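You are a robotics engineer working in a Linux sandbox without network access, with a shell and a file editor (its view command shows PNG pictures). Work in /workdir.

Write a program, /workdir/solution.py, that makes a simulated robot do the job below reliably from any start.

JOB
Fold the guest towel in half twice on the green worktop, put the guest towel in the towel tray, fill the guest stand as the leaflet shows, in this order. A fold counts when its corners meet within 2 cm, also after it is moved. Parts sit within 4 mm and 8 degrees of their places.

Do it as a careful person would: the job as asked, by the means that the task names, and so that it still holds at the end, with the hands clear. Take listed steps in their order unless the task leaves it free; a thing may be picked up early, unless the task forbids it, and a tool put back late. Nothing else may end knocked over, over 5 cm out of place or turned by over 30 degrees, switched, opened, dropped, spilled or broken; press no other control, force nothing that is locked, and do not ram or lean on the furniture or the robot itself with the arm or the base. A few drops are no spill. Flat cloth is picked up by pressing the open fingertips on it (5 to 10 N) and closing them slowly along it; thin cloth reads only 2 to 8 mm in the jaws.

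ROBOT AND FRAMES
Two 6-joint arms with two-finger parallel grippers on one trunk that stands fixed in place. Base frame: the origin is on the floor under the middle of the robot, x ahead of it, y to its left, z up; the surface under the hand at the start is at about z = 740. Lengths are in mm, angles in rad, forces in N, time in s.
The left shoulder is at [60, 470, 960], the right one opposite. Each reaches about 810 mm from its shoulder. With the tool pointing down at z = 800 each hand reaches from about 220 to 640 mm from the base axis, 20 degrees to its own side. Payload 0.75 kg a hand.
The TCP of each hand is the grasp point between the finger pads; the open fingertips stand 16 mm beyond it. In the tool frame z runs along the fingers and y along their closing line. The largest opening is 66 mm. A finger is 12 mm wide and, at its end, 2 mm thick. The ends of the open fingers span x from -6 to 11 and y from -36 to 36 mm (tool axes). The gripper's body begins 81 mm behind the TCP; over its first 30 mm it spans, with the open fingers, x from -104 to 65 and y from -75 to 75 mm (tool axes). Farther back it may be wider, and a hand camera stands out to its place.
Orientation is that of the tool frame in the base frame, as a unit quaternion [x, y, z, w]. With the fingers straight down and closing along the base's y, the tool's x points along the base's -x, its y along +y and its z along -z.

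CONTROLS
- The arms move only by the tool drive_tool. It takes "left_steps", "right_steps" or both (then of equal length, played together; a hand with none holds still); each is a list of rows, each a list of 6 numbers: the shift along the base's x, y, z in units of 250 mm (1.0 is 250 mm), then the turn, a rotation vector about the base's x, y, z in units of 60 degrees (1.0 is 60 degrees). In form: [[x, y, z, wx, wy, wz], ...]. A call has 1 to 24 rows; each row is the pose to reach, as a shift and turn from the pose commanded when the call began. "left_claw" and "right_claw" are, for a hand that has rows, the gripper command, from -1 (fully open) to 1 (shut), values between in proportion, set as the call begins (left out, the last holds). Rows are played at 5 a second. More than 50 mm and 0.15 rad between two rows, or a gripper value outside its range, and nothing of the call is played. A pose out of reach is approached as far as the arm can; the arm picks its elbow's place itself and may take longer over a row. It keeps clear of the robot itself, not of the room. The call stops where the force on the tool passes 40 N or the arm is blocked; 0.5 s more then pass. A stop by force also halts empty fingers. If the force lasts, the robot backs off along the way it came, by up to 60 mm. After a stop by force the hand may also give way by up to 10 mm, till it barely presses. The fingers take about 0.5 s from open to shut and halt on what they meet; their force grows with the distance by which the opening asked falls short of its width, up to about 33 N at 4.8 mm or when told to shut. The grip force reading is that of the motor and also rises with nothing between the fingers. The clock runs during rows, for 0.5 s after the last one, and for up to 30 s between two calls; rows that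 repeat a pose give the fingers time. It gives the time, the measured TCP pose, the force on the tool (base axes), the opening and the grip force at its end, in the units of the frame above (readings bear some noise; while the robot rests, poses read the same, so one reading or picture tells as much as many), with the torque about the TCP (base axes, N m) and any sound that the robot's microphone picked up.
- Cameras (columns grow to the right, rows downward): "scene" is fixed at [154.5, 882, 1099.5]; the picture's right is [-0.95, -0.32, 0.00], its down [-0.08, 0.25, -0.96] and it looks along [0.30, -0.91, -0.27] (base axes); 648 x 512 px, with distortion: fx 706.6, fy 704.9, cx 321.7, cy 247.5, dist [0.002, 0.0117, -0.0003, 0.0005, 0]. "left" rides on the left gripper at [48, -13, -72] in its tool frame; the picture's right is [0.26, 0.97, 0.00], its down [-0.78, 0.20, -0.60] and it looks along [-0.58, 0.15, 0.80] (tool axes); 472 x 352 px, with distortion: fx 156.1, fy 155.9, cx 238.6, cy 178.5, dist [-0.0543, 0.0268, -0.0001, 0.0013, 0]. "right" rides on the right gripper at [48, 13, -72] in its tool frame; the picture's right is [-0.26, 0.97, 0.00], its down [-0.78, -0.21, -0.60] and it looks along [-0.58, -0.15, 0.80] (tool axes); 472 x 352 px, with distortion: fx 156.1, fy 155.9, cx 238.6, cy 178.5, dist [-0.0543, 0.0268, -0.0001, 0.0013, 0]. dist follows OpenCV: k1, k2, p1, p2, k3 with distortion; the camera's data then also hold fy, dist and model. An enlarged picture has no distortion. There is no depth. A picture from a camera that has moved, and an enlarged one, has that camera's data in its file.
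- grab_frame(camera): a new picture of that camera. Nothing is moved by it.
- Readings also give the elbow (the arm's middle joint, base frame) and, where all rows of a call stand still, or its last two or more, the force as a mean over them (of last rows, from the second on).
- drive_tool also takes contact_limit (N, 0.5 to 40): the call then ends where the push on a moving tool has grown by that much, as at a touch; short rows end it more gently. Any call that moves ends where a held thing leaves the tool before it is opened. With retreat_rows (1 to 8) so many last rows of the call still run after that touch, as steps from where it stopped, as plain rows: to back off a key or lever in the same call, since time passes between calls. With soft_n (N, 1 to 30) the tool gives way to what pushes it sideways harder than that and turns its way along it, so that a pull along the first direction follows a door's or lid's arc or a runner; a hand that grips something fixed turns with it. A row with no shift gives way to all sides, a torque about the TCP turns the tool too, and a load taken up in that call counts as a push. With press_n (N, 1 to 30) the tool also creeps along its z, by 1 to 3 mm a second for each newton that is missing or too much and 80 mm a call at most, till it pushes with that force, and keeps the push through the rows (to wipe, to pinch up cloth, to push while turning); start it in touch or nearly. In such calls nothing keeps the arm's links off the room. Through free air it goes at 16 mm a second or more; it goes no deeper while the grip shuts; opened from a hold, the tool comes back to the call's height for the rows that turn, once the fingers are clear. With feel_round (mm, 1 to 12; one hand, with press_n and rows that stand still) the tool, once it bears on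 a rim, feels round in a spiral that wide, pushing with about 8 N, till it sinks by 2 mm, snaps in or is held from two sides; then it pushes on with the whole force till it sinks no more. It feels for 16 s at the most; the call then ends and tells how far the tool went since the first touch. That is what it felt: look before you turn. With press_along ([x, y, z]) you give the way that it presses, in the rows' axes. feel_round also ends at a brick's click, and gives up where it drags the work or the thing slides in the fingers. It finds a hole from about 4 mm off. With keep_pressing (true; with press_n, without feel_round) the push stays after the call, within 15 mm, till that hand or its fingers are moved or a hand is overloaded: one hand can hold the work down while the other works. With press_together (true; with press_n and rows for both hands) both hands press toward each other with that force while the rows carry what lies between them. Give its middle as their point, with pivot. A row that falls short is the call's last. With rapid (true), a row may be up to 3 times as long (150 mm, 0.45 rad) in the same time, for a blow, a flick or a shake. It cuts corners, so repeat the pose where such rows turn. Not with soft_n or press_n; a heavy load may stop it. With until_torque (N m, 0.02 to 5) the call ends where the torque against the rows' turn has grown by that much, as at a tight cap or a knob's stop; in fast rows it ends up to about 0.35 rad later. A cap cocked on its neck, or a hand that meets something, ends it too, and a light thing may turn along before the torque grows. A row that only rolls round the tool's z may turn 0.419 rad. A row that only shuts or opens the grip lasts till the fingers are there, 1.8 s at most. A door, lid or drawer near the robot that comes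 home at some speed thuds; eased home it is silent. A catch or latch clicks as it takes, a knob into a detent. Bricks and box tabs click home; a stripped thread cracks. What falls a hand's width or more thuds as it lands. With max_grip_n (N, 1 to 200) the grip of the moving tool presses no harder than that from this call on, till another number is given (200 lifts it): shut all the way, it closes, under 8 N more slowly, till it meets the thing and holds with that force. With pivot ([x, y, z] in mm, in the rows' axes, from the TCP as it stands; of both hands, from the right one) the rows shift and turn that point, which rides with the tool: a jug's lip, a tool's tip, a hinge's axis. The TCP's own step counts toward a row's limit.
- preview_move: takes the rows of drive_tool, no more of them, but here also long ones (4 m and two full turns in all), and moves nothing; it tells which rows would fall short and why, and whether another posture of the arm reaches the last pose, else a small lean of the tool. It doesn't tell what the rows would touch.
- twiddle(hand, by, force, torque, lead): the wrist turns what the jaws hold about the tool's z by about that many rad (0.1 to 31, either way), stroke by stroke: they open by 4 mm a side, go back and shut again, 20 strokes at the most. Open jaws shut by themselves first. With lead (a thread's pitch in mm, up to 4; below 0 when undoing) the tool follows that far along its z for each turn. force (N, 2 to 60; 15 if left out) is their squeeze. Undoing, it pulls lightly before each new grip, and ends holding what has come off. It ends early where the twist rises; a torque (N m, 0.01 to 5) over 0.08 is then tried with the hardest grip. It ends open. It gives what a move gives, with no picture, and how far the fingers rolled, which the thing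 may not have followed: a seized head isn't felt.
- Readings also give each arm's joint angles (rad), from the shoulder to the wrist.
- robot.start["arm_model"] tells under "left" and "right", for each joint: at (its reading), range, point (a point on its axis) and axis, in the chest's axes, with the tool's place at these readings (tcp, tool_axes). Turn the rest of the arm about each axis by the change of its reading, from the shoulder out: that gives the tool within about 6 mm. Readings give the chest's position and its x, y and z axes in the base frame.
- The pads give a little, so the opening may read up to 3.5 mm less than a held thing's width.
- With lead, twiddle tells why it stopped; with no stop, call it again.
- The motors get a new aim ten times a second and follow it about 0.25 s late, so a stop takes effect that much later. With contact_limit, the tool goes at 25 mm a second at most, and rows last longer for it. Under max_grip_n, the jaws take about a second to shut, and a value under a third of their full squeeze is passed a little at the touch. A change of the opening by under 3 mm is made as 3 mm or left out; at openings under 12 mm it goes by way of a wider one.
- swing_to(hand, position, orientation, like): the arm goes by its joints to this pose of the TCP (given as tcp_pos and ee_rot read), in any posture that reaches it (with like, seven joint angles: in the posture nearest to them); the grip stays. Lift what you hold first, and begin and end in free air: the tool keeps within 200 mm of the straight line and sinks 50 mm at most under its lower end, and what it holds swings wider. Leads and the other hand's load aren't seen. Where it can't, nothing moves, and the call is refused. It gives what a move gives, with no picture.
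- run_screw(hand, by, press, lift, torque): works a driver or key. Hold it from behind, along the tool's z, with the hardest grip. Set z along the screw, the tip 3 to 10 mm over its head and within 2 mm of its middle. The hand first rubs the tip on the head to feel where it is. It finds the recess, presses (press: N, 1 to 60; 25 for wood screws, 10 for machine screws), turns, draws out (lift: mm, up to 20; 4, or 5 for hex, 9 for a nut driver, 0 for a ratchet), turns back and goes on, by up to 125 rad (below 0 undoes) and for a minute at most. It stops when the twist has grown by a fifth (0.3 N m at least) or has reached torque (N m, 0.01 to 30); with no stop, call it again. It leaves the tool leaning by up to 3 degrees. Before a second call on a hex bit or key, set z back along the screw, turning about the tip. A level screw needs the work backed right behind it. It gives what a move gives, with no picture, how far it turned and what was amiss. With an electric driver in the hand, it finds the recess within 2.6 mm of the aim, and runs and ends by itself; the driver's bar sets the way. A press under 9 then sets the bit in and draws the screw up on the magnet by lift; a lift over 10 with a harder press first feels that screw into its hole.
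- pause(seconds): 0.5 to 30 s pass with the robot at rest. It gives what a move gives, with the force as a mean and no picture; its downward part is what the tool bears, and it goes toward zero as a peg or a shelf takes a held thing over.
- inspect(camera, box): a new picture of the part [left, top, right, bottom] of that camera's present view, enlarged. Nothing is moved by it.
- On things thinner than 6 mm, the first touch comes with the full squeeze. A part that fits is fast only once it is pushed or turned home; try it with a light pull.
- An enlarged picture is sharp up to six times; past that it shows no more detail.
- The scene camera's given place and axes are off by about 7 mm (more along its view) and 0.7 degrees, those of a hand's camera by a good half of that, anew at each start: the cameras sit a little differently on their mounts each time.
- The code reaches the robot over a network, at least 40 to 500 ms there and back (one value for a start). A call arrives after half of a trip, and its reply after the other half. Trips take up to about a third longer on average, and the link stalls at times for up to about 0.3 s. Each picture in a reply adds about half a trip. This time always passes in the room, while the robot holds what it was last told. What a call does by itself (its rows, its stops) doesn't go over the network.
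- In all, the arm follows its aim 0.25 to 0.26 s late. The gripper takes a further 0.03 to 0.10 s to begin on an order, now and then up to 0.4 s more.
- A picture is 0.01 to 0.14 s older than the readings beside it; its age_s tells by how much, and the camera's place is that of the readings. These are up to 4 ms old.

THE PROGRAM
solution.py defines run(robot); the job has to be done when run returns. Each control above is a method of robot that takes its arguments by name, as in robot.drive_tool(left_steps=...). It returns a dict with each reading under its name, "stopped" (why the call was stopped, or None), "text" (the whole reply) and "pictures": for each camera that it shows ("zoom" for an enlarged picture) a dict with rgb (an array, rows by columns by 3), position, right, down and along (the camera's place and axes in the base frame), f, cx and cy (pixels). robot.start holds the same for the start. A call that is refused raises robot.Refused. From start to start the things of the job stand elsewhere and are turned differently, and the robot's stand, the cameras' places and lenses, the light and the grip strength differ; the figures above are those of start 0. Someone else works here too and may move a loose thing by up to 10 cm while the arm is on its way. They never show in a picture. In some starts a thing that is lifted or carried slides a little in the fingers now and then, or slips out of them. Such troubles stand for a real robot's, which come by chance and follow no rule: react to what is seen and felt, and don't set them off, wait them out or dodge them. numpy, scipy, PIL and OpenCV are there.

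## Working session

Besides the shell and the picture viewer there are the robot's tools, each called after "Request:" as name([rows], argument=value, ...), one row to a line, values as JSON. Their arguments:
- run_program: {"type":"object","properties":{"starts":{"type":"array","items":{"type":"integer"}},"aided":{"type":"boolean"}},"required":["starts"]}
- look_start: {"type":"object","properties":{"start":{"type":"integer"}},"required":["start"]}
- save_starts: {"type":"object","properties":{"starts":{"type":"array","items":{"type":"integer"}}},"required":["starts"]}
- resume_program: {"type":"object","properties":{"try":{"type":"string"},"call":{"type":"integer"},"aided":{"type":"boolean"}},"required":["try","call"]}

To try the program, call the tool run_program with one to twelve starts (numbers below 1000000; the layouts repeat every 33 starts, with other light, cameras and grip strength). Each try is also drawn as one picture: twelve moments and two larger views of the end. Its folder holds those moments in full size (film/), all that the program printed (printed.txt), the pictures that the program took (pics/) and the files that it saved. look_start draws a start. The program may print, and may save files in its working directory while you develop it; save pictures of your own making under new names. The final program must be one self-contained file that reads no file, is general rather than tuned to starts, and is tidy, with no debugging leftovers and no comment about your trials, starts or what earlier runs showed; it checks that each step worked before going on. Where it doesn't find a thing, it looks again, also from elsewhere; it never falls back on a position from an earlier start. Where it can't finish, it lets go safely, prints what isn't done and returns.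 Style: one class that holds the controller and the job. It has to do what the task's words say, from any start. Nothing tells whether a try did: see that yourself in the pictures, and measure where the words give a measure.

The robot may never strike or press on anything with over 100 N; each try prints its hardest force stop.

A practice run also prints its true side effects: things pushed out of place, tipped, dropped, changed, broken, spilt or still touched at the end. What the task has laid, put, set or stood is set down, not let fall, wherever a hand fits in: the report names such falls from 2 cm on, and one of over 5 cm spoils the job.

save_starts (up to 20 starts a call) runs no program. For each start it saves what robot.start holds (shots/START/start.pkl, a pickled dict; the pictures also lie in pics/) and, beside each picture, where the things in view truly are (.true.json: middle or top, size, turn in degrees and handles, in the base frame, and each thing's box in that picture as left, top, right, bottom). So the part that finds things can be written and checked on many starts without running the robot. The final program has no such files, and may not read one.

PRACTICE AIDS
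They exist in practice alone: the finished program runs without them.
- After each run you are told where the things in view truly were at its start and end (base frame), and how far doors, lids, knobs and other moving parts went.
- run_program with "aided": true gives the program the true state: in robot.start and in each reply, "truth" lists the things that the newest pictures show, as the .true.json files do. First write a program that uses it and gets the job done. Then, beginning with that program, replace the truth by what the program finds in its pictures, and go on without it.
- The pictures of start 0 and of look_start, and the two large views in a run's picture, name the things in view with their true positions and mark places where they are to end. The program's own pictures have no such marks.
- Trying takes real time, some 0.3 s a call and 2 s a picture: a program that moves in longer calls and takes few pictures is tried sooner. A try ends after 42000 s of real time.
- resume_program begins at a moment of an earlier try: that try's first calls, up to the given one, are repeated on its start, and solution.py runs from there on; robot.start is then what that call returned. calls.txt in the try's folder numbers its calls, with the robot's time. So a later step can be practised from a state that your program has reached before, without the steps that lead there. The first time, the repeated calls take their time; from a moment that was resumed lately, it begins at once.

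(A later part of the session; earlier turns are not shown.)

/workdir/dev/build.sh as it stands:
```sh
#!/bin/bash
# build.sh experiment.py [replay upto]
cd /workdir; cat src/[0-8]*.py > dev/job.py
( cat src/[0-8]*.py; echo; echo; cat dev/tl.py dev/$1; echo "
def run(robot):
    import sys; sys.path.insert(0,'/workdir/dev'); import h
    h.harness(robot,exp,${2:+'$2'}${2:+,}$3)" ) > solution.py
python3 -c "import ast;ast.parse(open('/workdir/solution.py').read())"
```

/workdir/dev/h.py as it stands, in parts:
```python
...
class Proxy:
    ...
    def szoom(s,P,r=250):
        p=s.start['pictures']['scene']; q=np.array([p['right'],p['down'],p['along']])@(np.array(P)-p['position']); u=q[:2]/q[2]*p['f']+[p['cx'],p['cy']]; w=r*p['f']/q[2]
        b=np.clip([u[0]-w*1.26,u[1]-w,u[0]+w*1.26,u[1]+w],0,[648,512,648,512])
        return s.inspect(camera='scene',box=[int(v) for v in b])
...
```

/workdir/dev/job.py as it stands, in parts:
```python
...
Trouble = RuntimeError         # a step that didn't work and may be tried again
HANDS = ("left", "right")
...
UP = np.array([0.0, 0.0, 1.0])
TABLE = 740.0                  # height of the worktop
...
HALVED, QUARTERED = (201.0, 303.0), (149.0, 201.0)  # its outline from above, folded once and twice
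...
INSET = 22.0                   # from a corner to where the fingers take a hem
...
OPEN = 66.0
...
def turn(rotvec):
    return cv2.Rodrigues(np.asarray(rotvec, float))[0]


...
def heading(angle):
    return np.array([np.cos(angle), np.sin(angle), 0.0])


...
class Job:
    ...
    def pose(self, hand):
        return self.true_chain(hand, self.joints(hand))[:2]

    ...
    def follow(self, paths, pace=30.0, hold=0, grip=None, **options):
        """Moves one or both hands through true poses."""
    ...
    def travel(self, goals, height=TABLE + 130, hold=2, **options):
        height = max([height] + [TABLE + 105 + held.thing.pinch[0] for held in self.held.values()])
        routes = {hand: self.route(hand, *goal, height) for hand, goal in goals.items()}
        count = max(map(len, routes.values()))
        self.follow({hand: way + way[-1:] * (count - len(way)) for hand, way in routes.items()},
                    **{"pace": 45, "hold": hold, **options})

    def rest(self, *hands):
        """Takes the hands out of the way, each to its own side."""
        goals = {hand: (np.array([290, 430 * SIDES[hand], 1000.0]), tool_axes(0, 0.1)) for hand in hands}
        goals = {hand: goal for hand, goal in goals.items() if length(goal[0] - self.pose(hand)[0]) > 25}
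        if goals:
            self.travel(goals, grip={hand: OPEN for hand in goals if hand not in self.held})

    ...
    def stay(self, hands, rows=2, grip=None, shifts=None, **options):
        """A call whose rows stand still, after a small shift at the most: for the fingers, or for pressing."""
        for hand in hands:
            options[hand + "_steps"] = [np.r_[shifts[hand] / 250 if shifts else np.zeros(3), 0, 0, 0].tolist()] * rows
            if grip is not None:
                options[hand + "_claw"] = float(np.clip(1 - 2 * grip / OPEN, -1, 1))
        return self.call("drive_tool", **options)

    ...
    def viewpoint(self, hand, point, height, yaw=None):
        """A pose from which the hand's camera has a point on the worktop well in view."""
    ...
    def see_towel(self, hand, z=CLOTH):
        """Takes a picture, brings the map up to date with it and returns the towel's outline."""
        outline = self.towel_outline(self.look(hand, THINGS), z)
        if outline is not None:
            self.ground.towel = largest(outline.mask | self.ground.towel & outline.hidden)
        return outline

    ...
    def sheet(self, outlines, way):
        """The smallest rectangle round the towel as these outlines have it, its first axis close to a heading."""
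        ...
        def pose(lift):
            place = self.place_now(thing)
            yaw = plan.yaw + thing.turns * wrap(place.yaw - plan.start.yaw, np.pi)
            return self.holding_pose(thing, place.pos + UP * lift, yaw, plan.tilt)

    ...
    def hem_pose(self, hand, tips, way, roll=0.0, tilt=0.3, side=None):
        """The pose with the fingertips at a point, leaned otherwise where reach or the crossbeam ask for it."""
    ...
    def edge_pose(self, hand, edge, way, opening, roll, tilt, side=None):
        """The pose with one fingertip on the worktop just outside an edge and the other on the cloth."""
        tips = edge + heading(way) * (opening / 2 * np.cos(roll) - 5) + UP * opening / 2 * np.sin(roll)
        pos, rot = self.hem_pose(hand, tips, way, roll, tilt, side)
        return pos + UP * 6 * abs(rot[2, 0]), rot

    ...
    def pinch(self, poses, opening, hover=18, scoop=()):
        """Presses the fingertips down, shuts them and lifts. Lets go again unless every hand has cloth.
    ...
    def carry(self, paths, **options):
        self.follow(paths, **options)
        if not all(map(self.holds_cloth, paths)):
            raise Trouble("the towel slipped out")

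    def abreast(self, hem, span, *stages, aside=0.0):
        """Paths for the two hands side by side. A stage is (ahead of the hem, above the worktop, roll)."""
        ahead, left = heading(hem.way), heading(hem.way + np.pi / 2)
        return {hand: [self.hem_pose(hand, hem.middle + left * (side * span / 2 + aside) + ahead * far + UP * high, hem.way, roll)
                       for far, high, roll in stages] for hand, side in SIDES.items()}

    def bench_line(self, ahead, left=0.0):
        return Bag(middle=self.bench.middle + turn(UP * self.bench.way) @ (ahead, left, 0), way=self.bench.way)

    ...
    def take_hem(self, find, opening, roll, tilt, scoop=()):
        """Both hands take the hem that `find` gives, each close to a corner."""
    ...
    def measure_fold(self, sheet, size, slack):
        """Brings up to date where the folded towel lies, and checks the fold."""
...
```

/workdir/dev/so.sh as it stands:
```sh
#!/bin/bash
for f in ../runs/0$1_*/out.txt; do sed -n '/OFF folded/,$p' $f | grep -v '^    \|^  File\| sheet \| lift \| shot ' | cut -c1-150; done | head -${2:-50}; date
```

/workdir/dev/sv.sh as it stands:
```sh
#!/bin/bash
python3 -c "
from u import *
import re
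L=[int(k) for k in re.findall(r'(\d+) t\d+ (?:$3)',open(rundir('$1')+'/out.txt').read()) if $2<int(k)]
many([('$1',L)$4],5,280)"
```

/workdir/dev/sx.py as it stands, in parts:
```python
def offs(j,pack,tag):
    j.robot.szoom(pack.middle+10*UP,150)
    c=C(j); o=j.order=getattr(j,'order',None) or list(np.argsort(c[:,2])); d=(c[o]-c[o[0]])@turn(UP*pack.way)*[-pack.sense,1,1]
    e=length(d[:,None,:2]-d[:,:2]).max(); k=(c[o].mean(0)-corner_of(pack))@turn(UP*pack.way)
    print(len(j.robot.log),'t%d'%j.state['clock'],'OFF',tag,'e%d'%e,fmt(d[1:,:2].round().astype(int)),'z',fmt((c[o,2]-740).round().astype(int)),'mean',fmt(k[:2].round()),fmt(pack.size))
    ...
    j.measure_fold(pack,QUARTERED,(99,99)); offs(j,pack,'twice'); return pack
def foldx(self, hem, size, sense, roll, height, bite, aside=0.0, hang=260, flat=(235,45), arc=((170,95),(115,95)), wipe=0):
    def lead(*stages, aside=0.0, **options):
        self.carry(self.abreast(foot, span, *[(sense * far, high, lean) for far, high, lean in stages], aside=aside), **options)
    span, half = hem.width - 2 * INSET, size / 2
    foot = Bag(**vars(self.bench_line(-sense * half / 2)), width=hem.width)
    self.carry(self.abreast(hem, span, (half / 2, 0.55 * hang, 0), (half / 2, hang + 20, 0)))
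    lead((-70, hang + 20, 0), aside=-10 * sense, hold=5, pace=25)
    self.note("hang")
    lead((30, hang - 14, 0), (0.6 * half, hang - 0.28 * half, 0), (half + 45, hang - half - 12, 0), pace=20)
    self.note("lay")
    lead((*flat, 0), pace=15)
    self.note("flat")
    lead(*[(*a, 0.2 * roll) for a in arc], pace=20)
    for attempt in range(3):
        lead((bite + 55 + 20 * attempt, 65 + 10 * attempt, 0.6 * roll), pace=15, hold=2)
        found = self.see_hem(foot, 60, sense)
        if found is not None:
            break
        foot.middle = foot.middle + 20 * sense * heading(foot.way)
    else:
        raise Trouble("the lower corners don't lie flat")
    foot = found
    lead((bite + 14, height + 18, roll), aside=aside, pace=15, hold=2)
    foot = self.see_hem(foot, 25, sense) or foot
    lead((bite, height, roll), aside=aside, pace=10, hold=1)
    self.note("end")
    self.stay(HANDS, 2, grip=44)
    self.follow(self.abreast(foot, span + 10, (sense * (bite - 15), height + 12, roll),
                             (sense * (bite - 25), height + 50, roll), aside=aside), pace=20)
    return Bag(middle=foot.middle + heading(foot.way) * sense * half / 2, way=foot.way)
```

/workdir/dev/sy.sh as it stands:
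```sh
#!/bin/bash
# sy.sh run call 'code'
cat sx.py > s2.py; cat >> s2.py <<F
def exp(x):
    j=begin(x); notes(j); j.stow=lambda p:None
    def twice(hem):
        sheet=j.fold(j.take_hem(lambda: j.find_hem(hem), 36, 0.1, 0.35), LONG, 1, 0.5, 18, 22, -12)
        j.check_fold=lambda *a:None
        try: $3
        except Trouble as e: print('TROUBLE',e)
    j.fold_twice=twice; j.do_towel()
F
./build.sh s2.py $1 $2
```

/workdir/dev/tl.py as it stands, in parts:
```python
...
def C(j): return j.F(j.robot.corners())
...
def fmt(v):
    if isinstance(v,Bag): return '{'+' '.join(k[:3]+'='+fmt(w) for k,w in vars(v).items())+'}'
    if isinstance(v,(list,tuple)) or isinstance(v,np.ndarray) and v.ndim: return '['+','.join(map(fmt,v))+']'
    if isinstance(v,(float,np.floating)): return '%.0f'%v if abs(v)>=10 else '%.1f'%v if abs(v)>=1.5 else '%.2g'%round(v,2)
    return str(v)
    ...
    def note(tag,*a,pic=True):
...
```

```bash
cd /workdir/dev; python3 - <<'E'
s=open('sx.py').read()
s=s.replace("arc=((170,95),(115,95)), wipe=0):","arc=((170,95),(115,95)), lean=0.0):")
s=s.replace("""    lead((-70, hang + 20, 0), aside""","""    lead((-70, hang + 20, lean), aside""")
s=s.replace("lead((30, hang - 14, 0), (0.6 * half, hang - 0.28 * half, 0), (half + 45, hang - half - 12, 0), pace=20)","lead((30, hang - 14, lean), (0.6 * half, hang - 0.28 * half, lean), (half + 45, hang - half - 12, lean), pace=20); print('lean',[round(self.pose(h)[1][:,2]@heading(foot.way),2) for h in HANDS])")
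s=s.replace("""    lead((*flat, 0), pace=15)
    self.note("flat")
""","""    if flat: lead((*flat, lean), pace=15); self.note("flat")
""")
s=s.replace("""    self.stay(HANDS, 2, grip=44)
    self.follow(self.abreast(foot, span + 10, (sense * (bite - 15), height + 12, roll),
                             (sense * (bite - 25), height + 50, roll), aside=aside), pace=20)
""","""    self.follow(self.abreast(foot, span, (sense * (bite - 9), height + 3, roll), aside=aside), grip=dict.fromkeys(HANDS,18),hold=1); self.note('open')
    self.follow(self.abreast(foot, span + 10, (sense * (bite - 22), height + 14, roll),
                             (sense * (bite - 28), height + 50, roll), aside=aside), pace=20, grip=dict.fromkeys(HANDS,44))
""")
open('sx.py','w').write(s)
E
./sy.sh 37_2 298 'pack=fold2(j,sheet,sense=-1,roll=-0.2,bite=28,height=30,flat=None,arc=[(112,84)],lean=0.6,hang=250); shots(j,pack)'
```

```text
(no output)
```

Request:
resume_program(try="037_start2", call=298, aided=true)

```text
start 2: the program ran to its end; ended at 502 s after 54 calls; force stops 0; side effects: none; picture: runs/044_start2/film.png
truly, at the start (base frame, mm): guest towel middle [461.0, -57.0, 763.0], its own corners [[373.0, -38.0, 743.0], [450.0, -124.0, 743.0], [573.0, -151.0, 743.0], [384.0, -25.0, 770.0]], 24% lying open; green worktop top [620.0, -25.0, 740.0], turned -95.0 degrees; cotton pot middle [507.0, 516.0, 761.0], turned -97.0 degrees; guest tumbler middle [439.0, 387.0, 776.0], turned 172.0 degrees; wrapped guest soap middle [489.0, 176.0, 754.0], turned -27.0 degrees; blue miniature middle [361.0, 386.0, 777.0], turned -118.0 degrees; yellow miniature middle [453.0, 458.0, 777.0], turned 13.0 degrees; red miniature middle [432.0, 164.0, 777.0], turned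 4.0 degrees; purple miniature middle [371.0, 38.0, 777.0], turned -26.0 degrees; pot lid middle [351.0, 284.0, 747.0], turned 122.0 degrees; tumbler cover middle [325.0, 139.0, 747.0], turned -111.0 degrees; guest stand middle [586.0, 324.0, 751.0], turned -95.0 degrees
truly, at the end (base frame, mm): guest towel middle [499.0, -44.0, 752.0], its own corners [[602.0, -88.0, 743.0], [593.0, -95.0, 770.0], [610.0, -83.0, 756.0], [608.0, -95.0, 748.0]], 27% lying open; green worktop top [620.0, -25.0, 740.0], turned -95.0 degrees; towel tray top [550.0, -430.0, 744.0], turned -68.0 degrees; cotton pot middle [507.0, 516.0, 761.0], turned -97.0 degrees; guest tumbler middle [439.0, 387.0, 776.0], turned 172.0 degrees; wrapped guest soap middle [642.0, 492.0, 754.0], turned 85.0 degrees; blue miniature middle [361.0, 386.0, 777.0], turned -118.0 degrees; yellow miniature middle [453.0, 458.0, 777.0], turned 13.0 degrees; red miniature middle [430.0, 300.0, 777.0], turned 31.0 degrees; pot lid middle [351.0, 284.0, 747.0], turned 122.0 degrees; tumbler cover middle [318.0, 186.0, 747.0], turned -85.0 degrees; towel tray middle [550.0, -430.0, 752.0], turned -68.0 degrees; guest stand middle [586.0, 324.0, 751.0], turned -95.0 degrees; leaflet middle [815.0, 278.0, 873.0], turned -89.0 degrees
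```

```bash
cd /workdir/dev; ./so.sh 44; python3 f2.py 44; ./sv.sh 44_2 298 'pinched|lay|flat|open|end|OFF|shot'
```

```text
OFF folded once
306 t445 hover [[101,138],[-96,139]] C[[-93,-140,3],[-94,140,3],[-95,124,9],[-89,-151,9]]
311 t452 pressed [[-1.5,0.4,0.8],[1.1,-1.7,-2.8]]
318 t463 pinched  l5.9{} r5.9{1:[12,1,3],2:[9,-2,-3]}
322 t472 hang  C[[142,-56,3],[135,-85,270],[133,-84,277],[158,-63,9]]
lean [np.float64(0.55), np.float64(0.55)]
324 t476 lay  C[[90,-82,3],[-125,-90,118],[-126,-89,125],[92,-91,7]]
329 t480 back [[99,108],[97,-91]] C[[90,-82,3],[-13,-96,75],[-11,-96,77],[92,-91,7]]
333 t483 back [[100,107],[96,-91]] C[[90,-84,3],[51,-85,56],[54,-86,59],[91,-93,7]]
337 t485 end  C[[91,-86,3],[66,-85,39],[68,-86,43],[92,-95,8]]
339 t487 open  C[[90,-87,3],[77,-86,38],[82,-85,44],[91,-96,7]]
345 t491 OFF twice e20 [[2,-9],[9,0],[-11,-1]] z [3,8,16,30] mean [-12,4.0] [154,201]
[352 t502 r333] end
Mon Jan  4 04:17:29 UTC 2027
44_2  344 L 16 R 11 w 5.9 bite 13 19 x 12  9 hangd   6 | rel seen: end  -5  -4 -30 -28 fin  -6  -5 -17   4 y   4  -5   4   4
```

View /workdir/view/a.png

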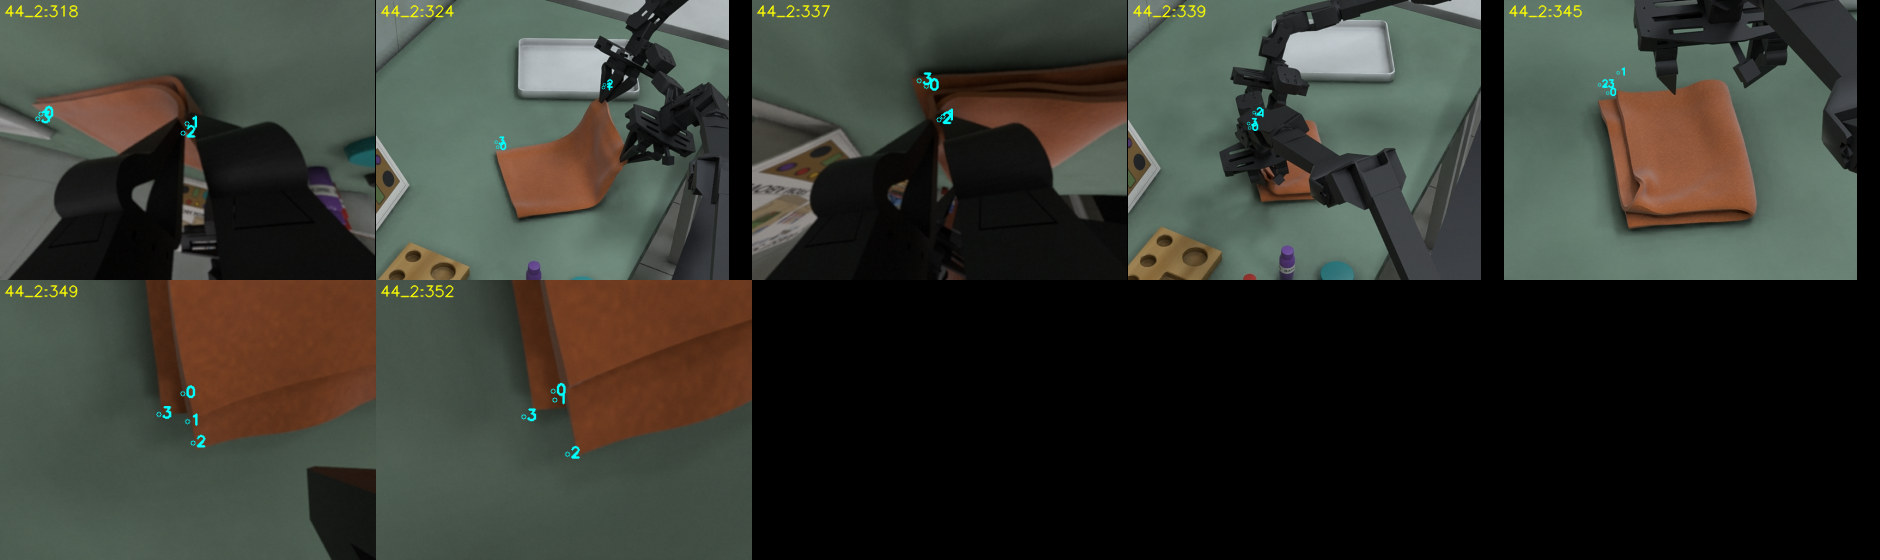

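```bash
cd /workdir/dev; ./sy.sh 37_2 298 'pack=fold2(j,sheet,sense=1,opening=46,proll=0.22,scoop=(),roll=0.5,bite=20,height=26,flat=None,arc=[(112,84)],hang=256); relay(j,pack,65,60,0.4,stages=[(50,5),(40,4),(28,0)]); shots(j,pack)'
```

```text
(no output)
```

Request:
resume_program(try="037_start2", call=298, aided=true)

```text
start 2: the program ran to its end; ended at 537 s after 80 calls; force stops 0; side effects: none; picture: runs/045_start2/film.png
truly, at the start (base frame, mm): guest towel middle [461.0, -57.0, 763.0], its own corners [[373.0, -38.0, 743.0], [450.0, -124.0, 743.0], [573.0, -151.0, 743.0], [384.0, -25.0, 770.0]], 24% lying open; green worktop top [620.0, -25.0, 740.0], turned -95.0 degrees; cotton pot middle [507.0, 516.0, 761.0], turned -97.0 degrees; guest tumbler middle [439.0, 387.0, 776.0], turned 172.0 degrees; wrapped guest soap middle [489.0, 176.0, 754.0], turned -27.0 degrees; blue miniature middle [361.0, 386.0, 777.0], turned -118.0 degrees; yellow miniature middle [453.0, 458.0, 777.0], turned 13.0 degrees; red miniature middle [432.0, 164.0, 777.0], turned 4.0 degrees; purple miniature middle [371.0, 38.0, 777.0], turned -26.0 degrees; pot lid middle [351.0, 284.0, 747.0], turned 122.0 degrees; tumbler cover middle [325.0, 139.0, 747.0], turned -111.0 degrees; guest stand middle [586.0, 324.0, 751.0], turned -95.0 degrees
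truly, at the end (base frame, mm): guest towel middle [487.0, -72.0, 752.0], its own corners [[460.0, -181.0, 743.0], [473.0, -188.0, 747.0], [471.0, -188.0, 760.0], [481.0, -176.0, 743.0]], 27% lying open; green worktop top [620.0, -25.0, 740.0], turned -95.0 degrees; towel tray top [550.0, -430.0, 744.0], turned -68.0 degrees; cotton pot middle [507.0, 516.0, 761.0], turned -97.0 degrees; guest tumbler middle [439.0, 387.0, 776.0], turned 172.0 degrees; wrapped guest soap middle [642.0, 492.0, 754.0], turned 85.0 degrees; blue miniature middle [361.0, 386.0, 777.0], turned -118.0 degrees; yellow miniature middle [453.0, 458.0, 777.0], turned 13.0 degrees; red miniature middle [430.0, 300.0, 777.0], turned 31.0 degrees; pot lid middle [351.0, 284.0, 747.0], turned 122.0 degrees; tumbler cover middle [318.0, 186.0, 747.0], turned -85.0 degrees; towel tray middle [550.0, -430.0, 752.0], turned -68.0 degrees; guest stand middle [586.0, 324.0, 751.0], turned -95.0 degrees
```

```bash
cd /workdir/dev; ./so.sh 45; python3 f2.py 45; ./sv.sh 45_2 298 'pinched|lay|flat|end|OFF|shot'
```

```text
OFF folded once
306 t443 hover [[101,138],[-96,140]] C[[-93,-140,3],[-94,140,3],[-95,124,9],[-89,-151,9]]
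312 t452 pressed [[-4.8,0.2,0.1],[0.6,1.6,-2.8]]
317 t456 pinched  l7.8{} r4.0{1:[12,1,10],2:[14,-4,-5]}
320 t464 hang  C[[-136,-102,16],[-144,-96,281],[-140,-100,294],[-130,-103,21]]
lean [np.float64(-0.02), np.float64(0.5)]
322 t468 lay  C[[-86,-76,3],[108,-85,92],[105,-90,106],[-60,-80,3]]
327 t472 back [[-73,112],[-86,-77]] C[[-87,-76,3],[2,-91,64],[2,-95,78],[-61,-79,3]]
331 t475 back [[-64,113],[-88,-75]] C[[-87,-76,3],[-54,-81,48],[-57,-84,62],[-61,-79,3]]
335 t477 end  C[[-87,-76,3],[-68,-77,30],[-72,-80,44],[-61,-79,3]]
337 t478 open  C[[-87,-76,3],[-78,-81,25],[-77,-81,31],[-61,-79,3]]
343 t482 OFF twice e25 [[-26,-2],[-9,-5],[-9,-6]] z [3,3,11,23] mean [11,0] [152,198]
353 t0 staged [[-5,-3],[50,20]] [[-1,-3],[45,17]] [[4,-3],[41,13]] [[15,-3],[40,8]]
357 t505 pinched  r11{0:[55,-33,6],1:[48,-27,-4],2:[60,2,-32],3:[25,-28,12]}
364 t518 end  C[[-66,-83,15],[-58,-86,29],[-68,-65,68],[-34,-82,10]]
   laid [-3.8,-5.5,0] -0.09
371 t525 OFF relaid 65 e21 [[-21,-6],[-8,-13],[-6,-12]] z [3,3,7,20] mean [8.0,5.0] [154,195]
[378 t537 r608] end
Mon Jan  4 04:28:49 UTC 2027
45_2  342 L 16 R 11 w 4.0 bite  6 21 x 12 14 hangd   5 | rel seen: end  -1 -27 -20 -16 fin  -1 -27  -9 -10 y  -1  -4  -7  -7
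```

View /workdir/view/a.png

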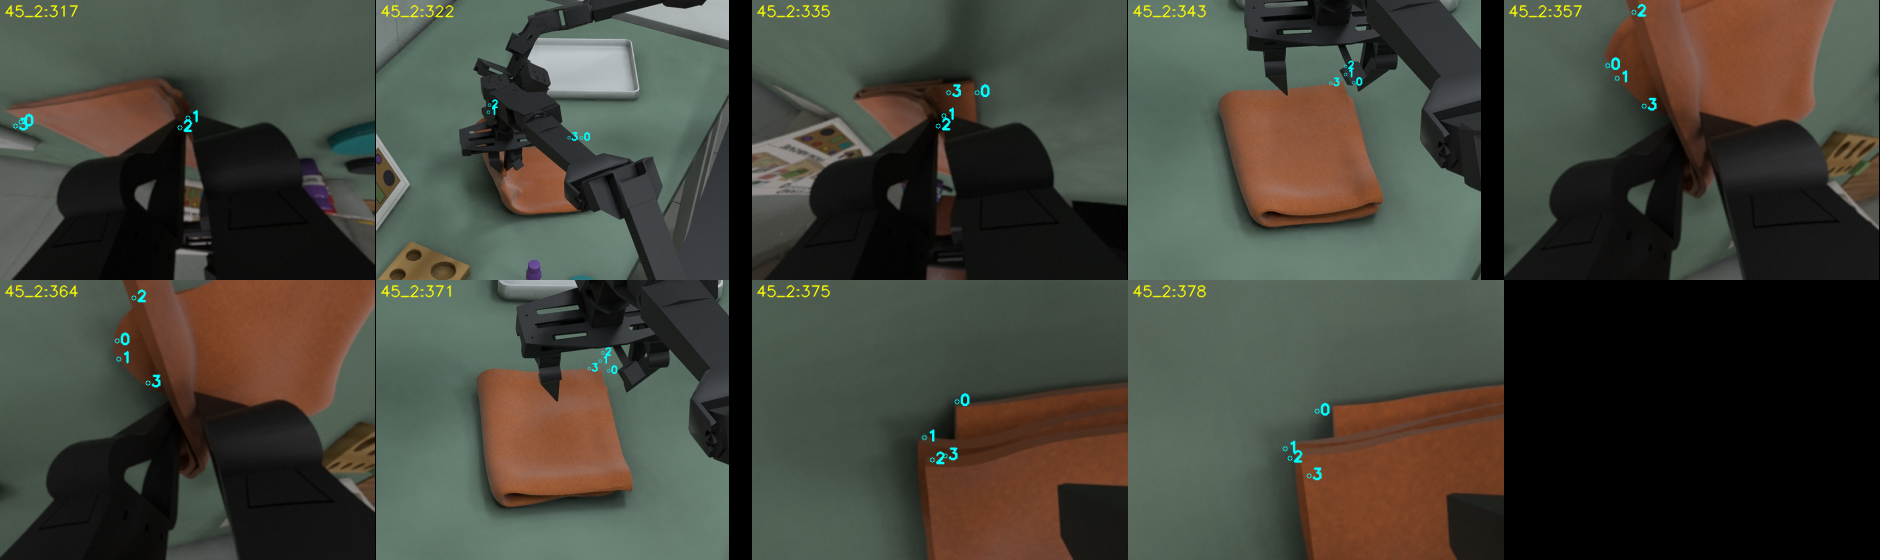

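```bash
cd /workdir/dev; cat >> sx.py <<'E'
def lays(j,sheet,variants,opening=46,proll=0.15,scoop=()):
    def left_edge():
        j.measure_fold(sheet, HALVED, (10, 22)); print('OFF folded once')
        way = sheet.way - np.pi / 2
        return Bag(middle=sheet.middle - heading(way) * sheet.size[1] / 2, way=way, width=sheet.size[0])
    B=lambda:(C(j)-j.bench.middle)@turn(UP*j.bench.way)
    j.robot.szoom(j.bench.middle,300); S=B(); lo=[k for k in np.argsort(S[:,2]) if S[k,1]<0]
    hem=j.take_hem(left_edge,opening,proll,0.4,scoop); span=hem.width-2*INSET; hang=250
    j.carry(j.abreast(hem, span, (70, 0.55 * hang, 0), (70, hang + 30, 0)))
    for sense,lean,path in variants:
        foot=j.bench_line(-sense*(110 if sense>0 else 90)); out=[]
        def lead(*stages,**o):
            j.carry(j.abreast(foot,span,*[(sense*far,high,lean) for far,high in stages]),**o); j.robot.szoom(j.bench.middle+60*UP,250); c=B()
            d=(c[lo[0]]-c[lo[1]])*sense; out.append('%s@%d,%d'%(fmt((d*[-sense,1,1]).round().astype(int)),c[lo[0],0],c[lo[0],2]))
        lead((60,hang-10),(-50,hang+30),hold=6,pace=25)
        lead(*{'a':[(30,hang-14),(84,hang-39)],'s':[(-35,hang+5),(-15,hang-20),(40,hang-45)],'d':[(0,hang+5),(110,hang-25)]}[path],pace=20)
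        lead((185,hang-152),pace=20)
        lead((245,45),pace=15)
        print(len(j.robot.log),'t0 var',sense,lean,path,*out,'%.2f'%(j.pose('right')[1][:,2]@heading(foot.way)))
E
./sy.sh 37_2 298 'lays(j,sheet,[(-1,0,"a"),(-1,0.6,"a"),(-1,-0.4,"a"),(-1,0,"s"),(-1,0,"d"),(-1,0.6,"s"),(-1,0.3,"d"),(1,0,"a"),(1,-0.4,"s"),(1,0,"d"),(-1,0,"a")])'
```

```text
(no output)
```

Request:
resume_program(try="037_start2", call=298, aided=true)

```text
start 2: the program ran to its end; ended at 490 s after 39 calls; force stops 0; side effects: guest towel is still touched; picture: runs/046_start2/film.png
truly, at the start (base frame, mm): guest towel middle [461.0, -57.0, 763.0], its own corners [[373.0, -38.0, 743.0], [450.0, -124.0, 743.0], [573.0, -151.0, 743.0], [384.0, -25.0, 770.0]], 24% lying open; green worktop top [620.0, -25.0, 740.0], turned -95.0 degrees; cotton pot middle [507.0, 516.0, 761.0], turned -97.0 degrees; guest tumbler middle [439.0, 387.0, 776.0], turned 172.0 degrees; wrapped guest soap middle [489.0, 176.0, 754.0], turned -27.0 degrees; blue miniature middle [361.0, 386.0, 777.0], turned -118.0 degrees; yellow miniature middle [453.0, 458.0, 777.0], turned 13.0 degrees; red miniature middle [432.0, 164.0, 777.0], turned 4.0 degrees; purple miniature middle [371.0, 38.0, 777.0], turned -26.0 degrees; pot lid middle [351.0, 284.0, 747.0], turned 122.0 degrees; tumbler cover middle [325.0, 139.0, 747.0], turned -111.0 degrees; guest stand middle [586.0, 324.0, 751.0], turned -95.0 degrees
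truly, at the end (base frame, mm): guest towel middle [439.0, -95.0, 756.0], its own corners [[597.0, -89.0, 743.0], [411.0, -227.0, 797.0], [407.0, -231.0, 824.0], [609.0, -93.0, 746.0]], 46% lying open; green worktop top [620.0, -25.0, 740.0], turned -95.0 degrees; towel tray top [550.0, -430.0, 744.0], turned -68.0 degrees; cotton pot middle [507.0, 516.0, 761.0], turned -97.0 degrees; guest tumbler middle [439.0, 387.0, 776.0], turned 172.0 degrees; wrapped guest soap middle [642.0, 492.0, 754.0], turned 85.0 degrees; blue miniature middle [361.0, 386.0, 777.0], turned -118.0 degrees; yellow miniature middle [453.0, 458.0, 777.0], turned 13.0 degrees; red miniature middle [430.0, 300.0, 777.0], turned 31.0 degrees; purple miniature middle [397.0, 220.0, 777.0], turned -9.0 degrees; pot lid middle [351.0, 284.0, 747.0], turned 122.0 degrees; tumbler cover middle [318.0, 186.0, 747.0], turned -85.0 degrees; towel tray middle [550.0, -430.0, 752.0], turned -68.0 degrees
```

```bash
cd /workdir/dev; ./so.sh 46
```

```text
OFF folded once
307 t447 hover [[101,138],[-96,139]] C[[-93,-140,3],[-94,140,3],[-95,124,9],[-89,-151,9]]
312 t455 pressed [[1.3,0.5,0.4],[0.5,0.1,-2.4]]
317 t457 pinched  l7.7{} r6.4{1:[15,1,9],2:[14,-4,-5]}
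327 t0 var -1 0 a [16,-6,9]@138,37 [12,-4,3]@87,3 [12,-4,5]@81,3 [11,-4,5]@77,3 0.01
  SHORT 335 ['r(row 4: joint 6 at its end ; short by 9.0 mm and 0.017 rad)']
  SHORT 336 ['r(row 1: joint 6 at its end ; short by 27.0 mm and 0.0 rad)']
  SHORT 337 ['r(row 1: joint 6 at its end ; short by 36.0 mm and 0.0 rad)']
TROUBLE a pose is out of reach
[337 t490 r386] end
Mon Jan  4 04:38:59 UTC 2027
```

```bash
cd /workdir/dev; sed -i 's/        lead((245,45),pace=15)/        if lean<0.1: lead((265,40),pace=15)/; s/110 if sense>0 else 90/110/' sx.py; ./sy.sh 37_2 298 'lays(j,sheet,[(-1,0,"a"),(-1,0,"s"),(-1,0,"d"),(-1,-0.4,"a"),(1,0,"a"),(1,-0.4,"s"),(1,0,"d"),(-1,0,"a"),(-1,0.4,"a"),(-1,0.4,"s")])'
```

```text
(no output)
```

Request:
resume_program(try="037_start2", call=298, aided=true)

```text
start 2: the program ran to its end; ended at 593 s after 105 calls; force stops 0; side effects: guest towel is still touched; picture: runs/047_start2/film.png
truly, at the start (base frame, mm): guest towel middle [461.0, -57.0, 763.0], its own corners [[373.0, -38.0, 743.0], [450.0, -124.0, 743.0], [573.0, -151.0, 743.0], [384.0, -25.0, 770.0]], 24% lying open; green worktop top [620.0, -25.0, 740.0], turned -95.0 degrees; cotton pot middle [507.0, 516.0, 761.0], turned -97.0 degrees; guest tumbler middle [439.0, 387.0, 776.0], turned 172.0 degrees; wrapped guest soap middle [489.0, 176.0, 754.0], turned -27.0 degrees; blue miniature middle [361.0, 386.0, 777.0], turned -118.0 degrees; yellow miniature middle [453.0, 458.0, 777.0], turned 13.0 degrees; red miniature middle [432.0, 164.0, 777.0], turned 4.0 degrees; purple miniature middle [371.0, 38.0, 777.0], turned -26.0 degrees; pot lid middle [351.0, 284.0, 747.0], turned 122.0 degrees; tumbler cover middle [325.0, 139.0,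 747.0], turned -111.0 degrees; guest stand middle [586.0, 324.0, 751.0], turned -95.0 degrees
truly, at the end (base frame, mm): guest towel middle [483.0, -54.0, 775.0], its own corners [[632.0, -45.0, 743.0], [463.0, -192.0, 853.0], [465.0, -192.0, 858.0], [646.0, -45.0, 744.0]], 42% lying open; green worktop top [620.0, -25.0, 740.0], turned -95.0 degrees; cotton pot middle [507.0, 516.0, 761.0], turned -97.0 degrees; guest tumbler middle [439.0, 387.0, 776.0], turned 172.0 degrees; wrapped guest soap middle [642.0, 492.0, 754.0], turned 85.0 degrees; blue miniature middle [361.0, 386.0, 777.0], turned -118.0 degrees; yellow miniature middle [453.0, 458.0, 777.0], turned 13.0 degrees; red miniature middle [430.0, 300.0, 777.0], turned 31.0 degrees; purple miniature middle [397.0, 220.0, 777.0], turned -9.0 degrees; pot lid middle [351.0, 284.0, 747.0], turned 122.0 degrees; tumbler cover middle [318.0, 186.0, 747.0], turned -85.0 degrees; towel tray middle [550.0, -430.0, 752.0], turned -68.0 degrees; guest stand middle [586.0, 324.0, 751.0], turned -95.0 degrees
```

```bash
cd /workdir/dev; ./so.sh 47
```

```text
OFF folded once
307 t446 hover [[102,139],[-96,139]] C[[-93,-140,3],[-94,140,3],[-95,124,9],[-89,-151,9]]
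313 t455 pressed [[0.1,0.2,-0.4],[2.4,4.6,-2.4]]
318 t458 pinched  l6.0{} r4.2{1:[10,1,0],2:[8,-2,-7]}
328 t0 var -1 0 a [21,-12,12]@150,17 [-2,-15,0]@126,3 [-3,-16,0]@121,3 [-2,-14,0]@95,3 0.00
337 t0 var -1 0 s [24,-16,14]@158,12 [16,-15,0]@167,3 [8,-10,2]@140,3 [6,-10,3]@93,3 -0.01
346 t0 var -1 0 d [20,-15,14]@165,13 [-6,-19,0]@68,3 [-4,-17,-1]@69,4 [-4,-17,-1]@69,4 0.00
355 t0 var -1 -0.4 a [19,-7,0]@129,3 [24,-26,1]@95,2 [4,-23,0]@105,3 [0,-22,0]@80,3 -0.38
363 t0 var 1 0 a [5,6,-4]@-156,15 [24,11,5]@-131,10 [24,11,4]@-130,11 [24,11,4]@-92,11 0.71
372 t0 var 1 -0.4 s [6,-7,4]@-166,21 [13,-2,9]@-158,14 [12,0,9]@-146,15 [12,0,9]@-78,15 0.73
381 t0 var 1 0 d [24,-3,-1]@-186,20 [23,-4,4]@-105,7 [23,-4,5]@-100,8 [23,-3,6]@-94,9 0.71
390 t0 var -1 0 a [41,-11,14]@135,13 [14,-5,0]@115,3 [14,-5,0]@105,3 [14,-3,0]@86,3 0.01
397 t0 var -1 0.4 a [38,-17,13]@146,12 [10,-13,0]@130,3 [9,-13,0]@115,3 0.37
403 t0 var -1 0.4 s [34,-17,12]@142,4 [23,-11,0]@158,3 [12,-8,1]@139,3 0.37
[403 t593 r1310] end
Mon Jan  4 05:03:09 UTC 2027
```

```bash
cd /workdir/dev; cat >> sx.py <<'E'
def foldr(j,sheet,off=90,opening=50,proll=0.3,scoop=((40,4),(28,2)),roll=-0.8,height=24,bite=30,aside=0,side=-1,top=112):
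    j.measure_fold(sheet, HALVED, (10, 22)); print('OFF folded once')
    way=sheet.way-np.pi/2; edge=sheet.middle-heading(way)*sheet.size[1]/2+heading(sheet.way)*(off-sheet.size[0]/2); W=sheet.size[1]
    j.rest('left')
    P=lambda *st,a=0:{'right':[j.hem_pose('right',edge+heading(way)*far+heading(sheet.way)*a+UP*high,way,r,0.2,side) for far,high,r in st]}
    j.follow(P((15,150,0),(15,75,0)),hold=2)
    def seen(far,sign):
        o=j.see_towel('right'); l=(o.points[o.clear]-edge[:2])@turn(UP*way)[:2,:2]; k=(abs(l[:,0]-far)<22)&(abs(l[:,1])<45); print('edge',k.sum(),np.median(l[k,0])-far); return np.median(l[k,0]) if k.sum()>3 else far
    s=seen(0,1)
    if not j.pinch({'right':j.edge_pose('right',edge+heading(way)*s,way,opening,proll,0.2,side)},opening,scoop=scoop): raise Trouble('miss')
    j.carry(P((45,50,proll/2),(90,top-20,0),(150,top,0.4*roll),(200,top-25,0.6*roll)),pace=15,hold=1); j.note('lay')
    j.carry(P((W-bite-25,height+30,0.7*roll),a=aside),pace=15,hold=2); W=seen(W,-1); j.note('back')
    j.carry(P((W-bite-8,height+10,roll),(W-bite,height,roll),a=aside),pace=10,hold=1); j.note('end')
    j.follow(P((W-bite+6,height+4,roll),a=aside),grip={'right':18},hold=1); j.note('open')
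    j.follow(P((W-bite+30,height+18,roll),(W-bite+40,height+55,roll),a=aside),pace=15,grip={'right':30})
    pack=Bag(middle=sheet.middle+heading(way)*70,way=way,sense=-1)
    j.travel({'right':j.viewpoint('right',pack.middle,200)},grip={'right':OPEN}); vars(pack).update(vars(j.sheet([j.see_towel('right',TABLE+12)],way))); offs(j,pack,'twice'); return pack
E
./sy.sh 37_2 298 'pack=foldr(j,sheet); shots(j,pack)'
```

```text
(no output)
```

Request:
resume_program(try="037_start2", call=298, aided=true)

```text
start 2: the program ran to its end; ended at 466 s after 22 calls; force stops 0; side effects: guest towel is still touched; picture: runs/048_start2/film.png
truly, at the start (base frame, mm): guest towel middle [461.0, -57.0, 763.0], its own corners [[373.0, -38.0, 743.0], [450.0, -124.0, 743.0], [573.0, -151.0, 743.0], [384.0, -25.0, 770.0]], 24% lying open; green worktop top [620.0, -25.0, 740.0], turned -95.0 degrees; cotton pot middle [507.0, 516.0, 761.0], turned -97.0 degrees; guest tumbler middle [439.0, 387.0, 776.0], turned 172.0 degrees; wrapped guest soap middle [489.0, 176.0, 754.0], turned -27.0 degrees; blue miniature middle [361.0, 386.0, 777.0], turned -118.0 degrees; yellow miniature middle [453.0, 458.0, 777.0], turned 13.0 degrees; red miniature middle [432.0, 164.0, 777.0], turned 4.0 degrees; purple miniature middle [371.0, 38.0, 777.0], turned -26.0 degrees; pot lid middle [351.0, 284.0, 747.0], turned 122.0 degrees; tumbler cover middle [325.0, 139.0, 747.0], turned -111.0 degrees; guest stand middle [586.0, 324.0, 751.0], turned -95.0 degrees
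truly, at the end (base frame, mm): guest towel middle [513.0, -123.0, 757.0], its own corners [[481.0, -236.0, 743.0], [462.0, -218.0, 784.0], [466.0, -224.0, 781.0], [491.0, -241.0, 748.0]], 28% lying open; green worktop top [620.0, -25.0, 740.0], turned -95.0 degrees; towel tray top [550.0, -430.0, 744.0], turned -68.0 degrees; cotton pot middle [507.0, 516.0, 761.0], turned -97.0 degrees; guest tumbler middle [439.0, 387.0, 776.0], turned 172.0 degrees; wrapped guest soap middle [642.0, 492.0, 754.0], turned 85.0 degrees; blue miniature middle [361.0, 386.0, 777.0], turned -118.0 degrees; yellow miniature middle [453.0, 458.0, 777.0], turned 13.0 degrees; red miniature middle [430.0, 300.0, 777.0], turned 31.0 degrees; purple miniature middle [397.0, 220.0, 777.0], turned -9.0 degrees; pot lid middle [351.0, 284.0, 747.0], turned 122.0 degrees; tumbler cover middle [318.0, 186.0, 747.0], turned -85.0 degrees; towel tray middle [550.0, -430.0, 752.0], turned -68.0 degrees; guest stand middle [586.0, 324.0, 751.0], turned -95.0 degrees
```

```bash
cd /workdir/dev; ./so.sh 48; ./sv.sh 48_2 298 'pinched|lay|back|open|end|OFF|shot' ",('48_2','OFF',[-1])"
```

```text
OFF folded once
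edge 45 1.4618475442045966
309 t452 pressed [[1.5,3.3,-2.5]]
315 t459 pinched  r4.3{}
317 t463 lay  C[[-93,-140,3],[-90,-82,81],[-90,-91,82],[-89,-149,8]]
edge 31 -11.236769065718988
Traceback (most recent call last):
IndexError: tuple index out of range
[320 t466 r179] end
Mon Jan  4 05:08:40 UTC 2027
```

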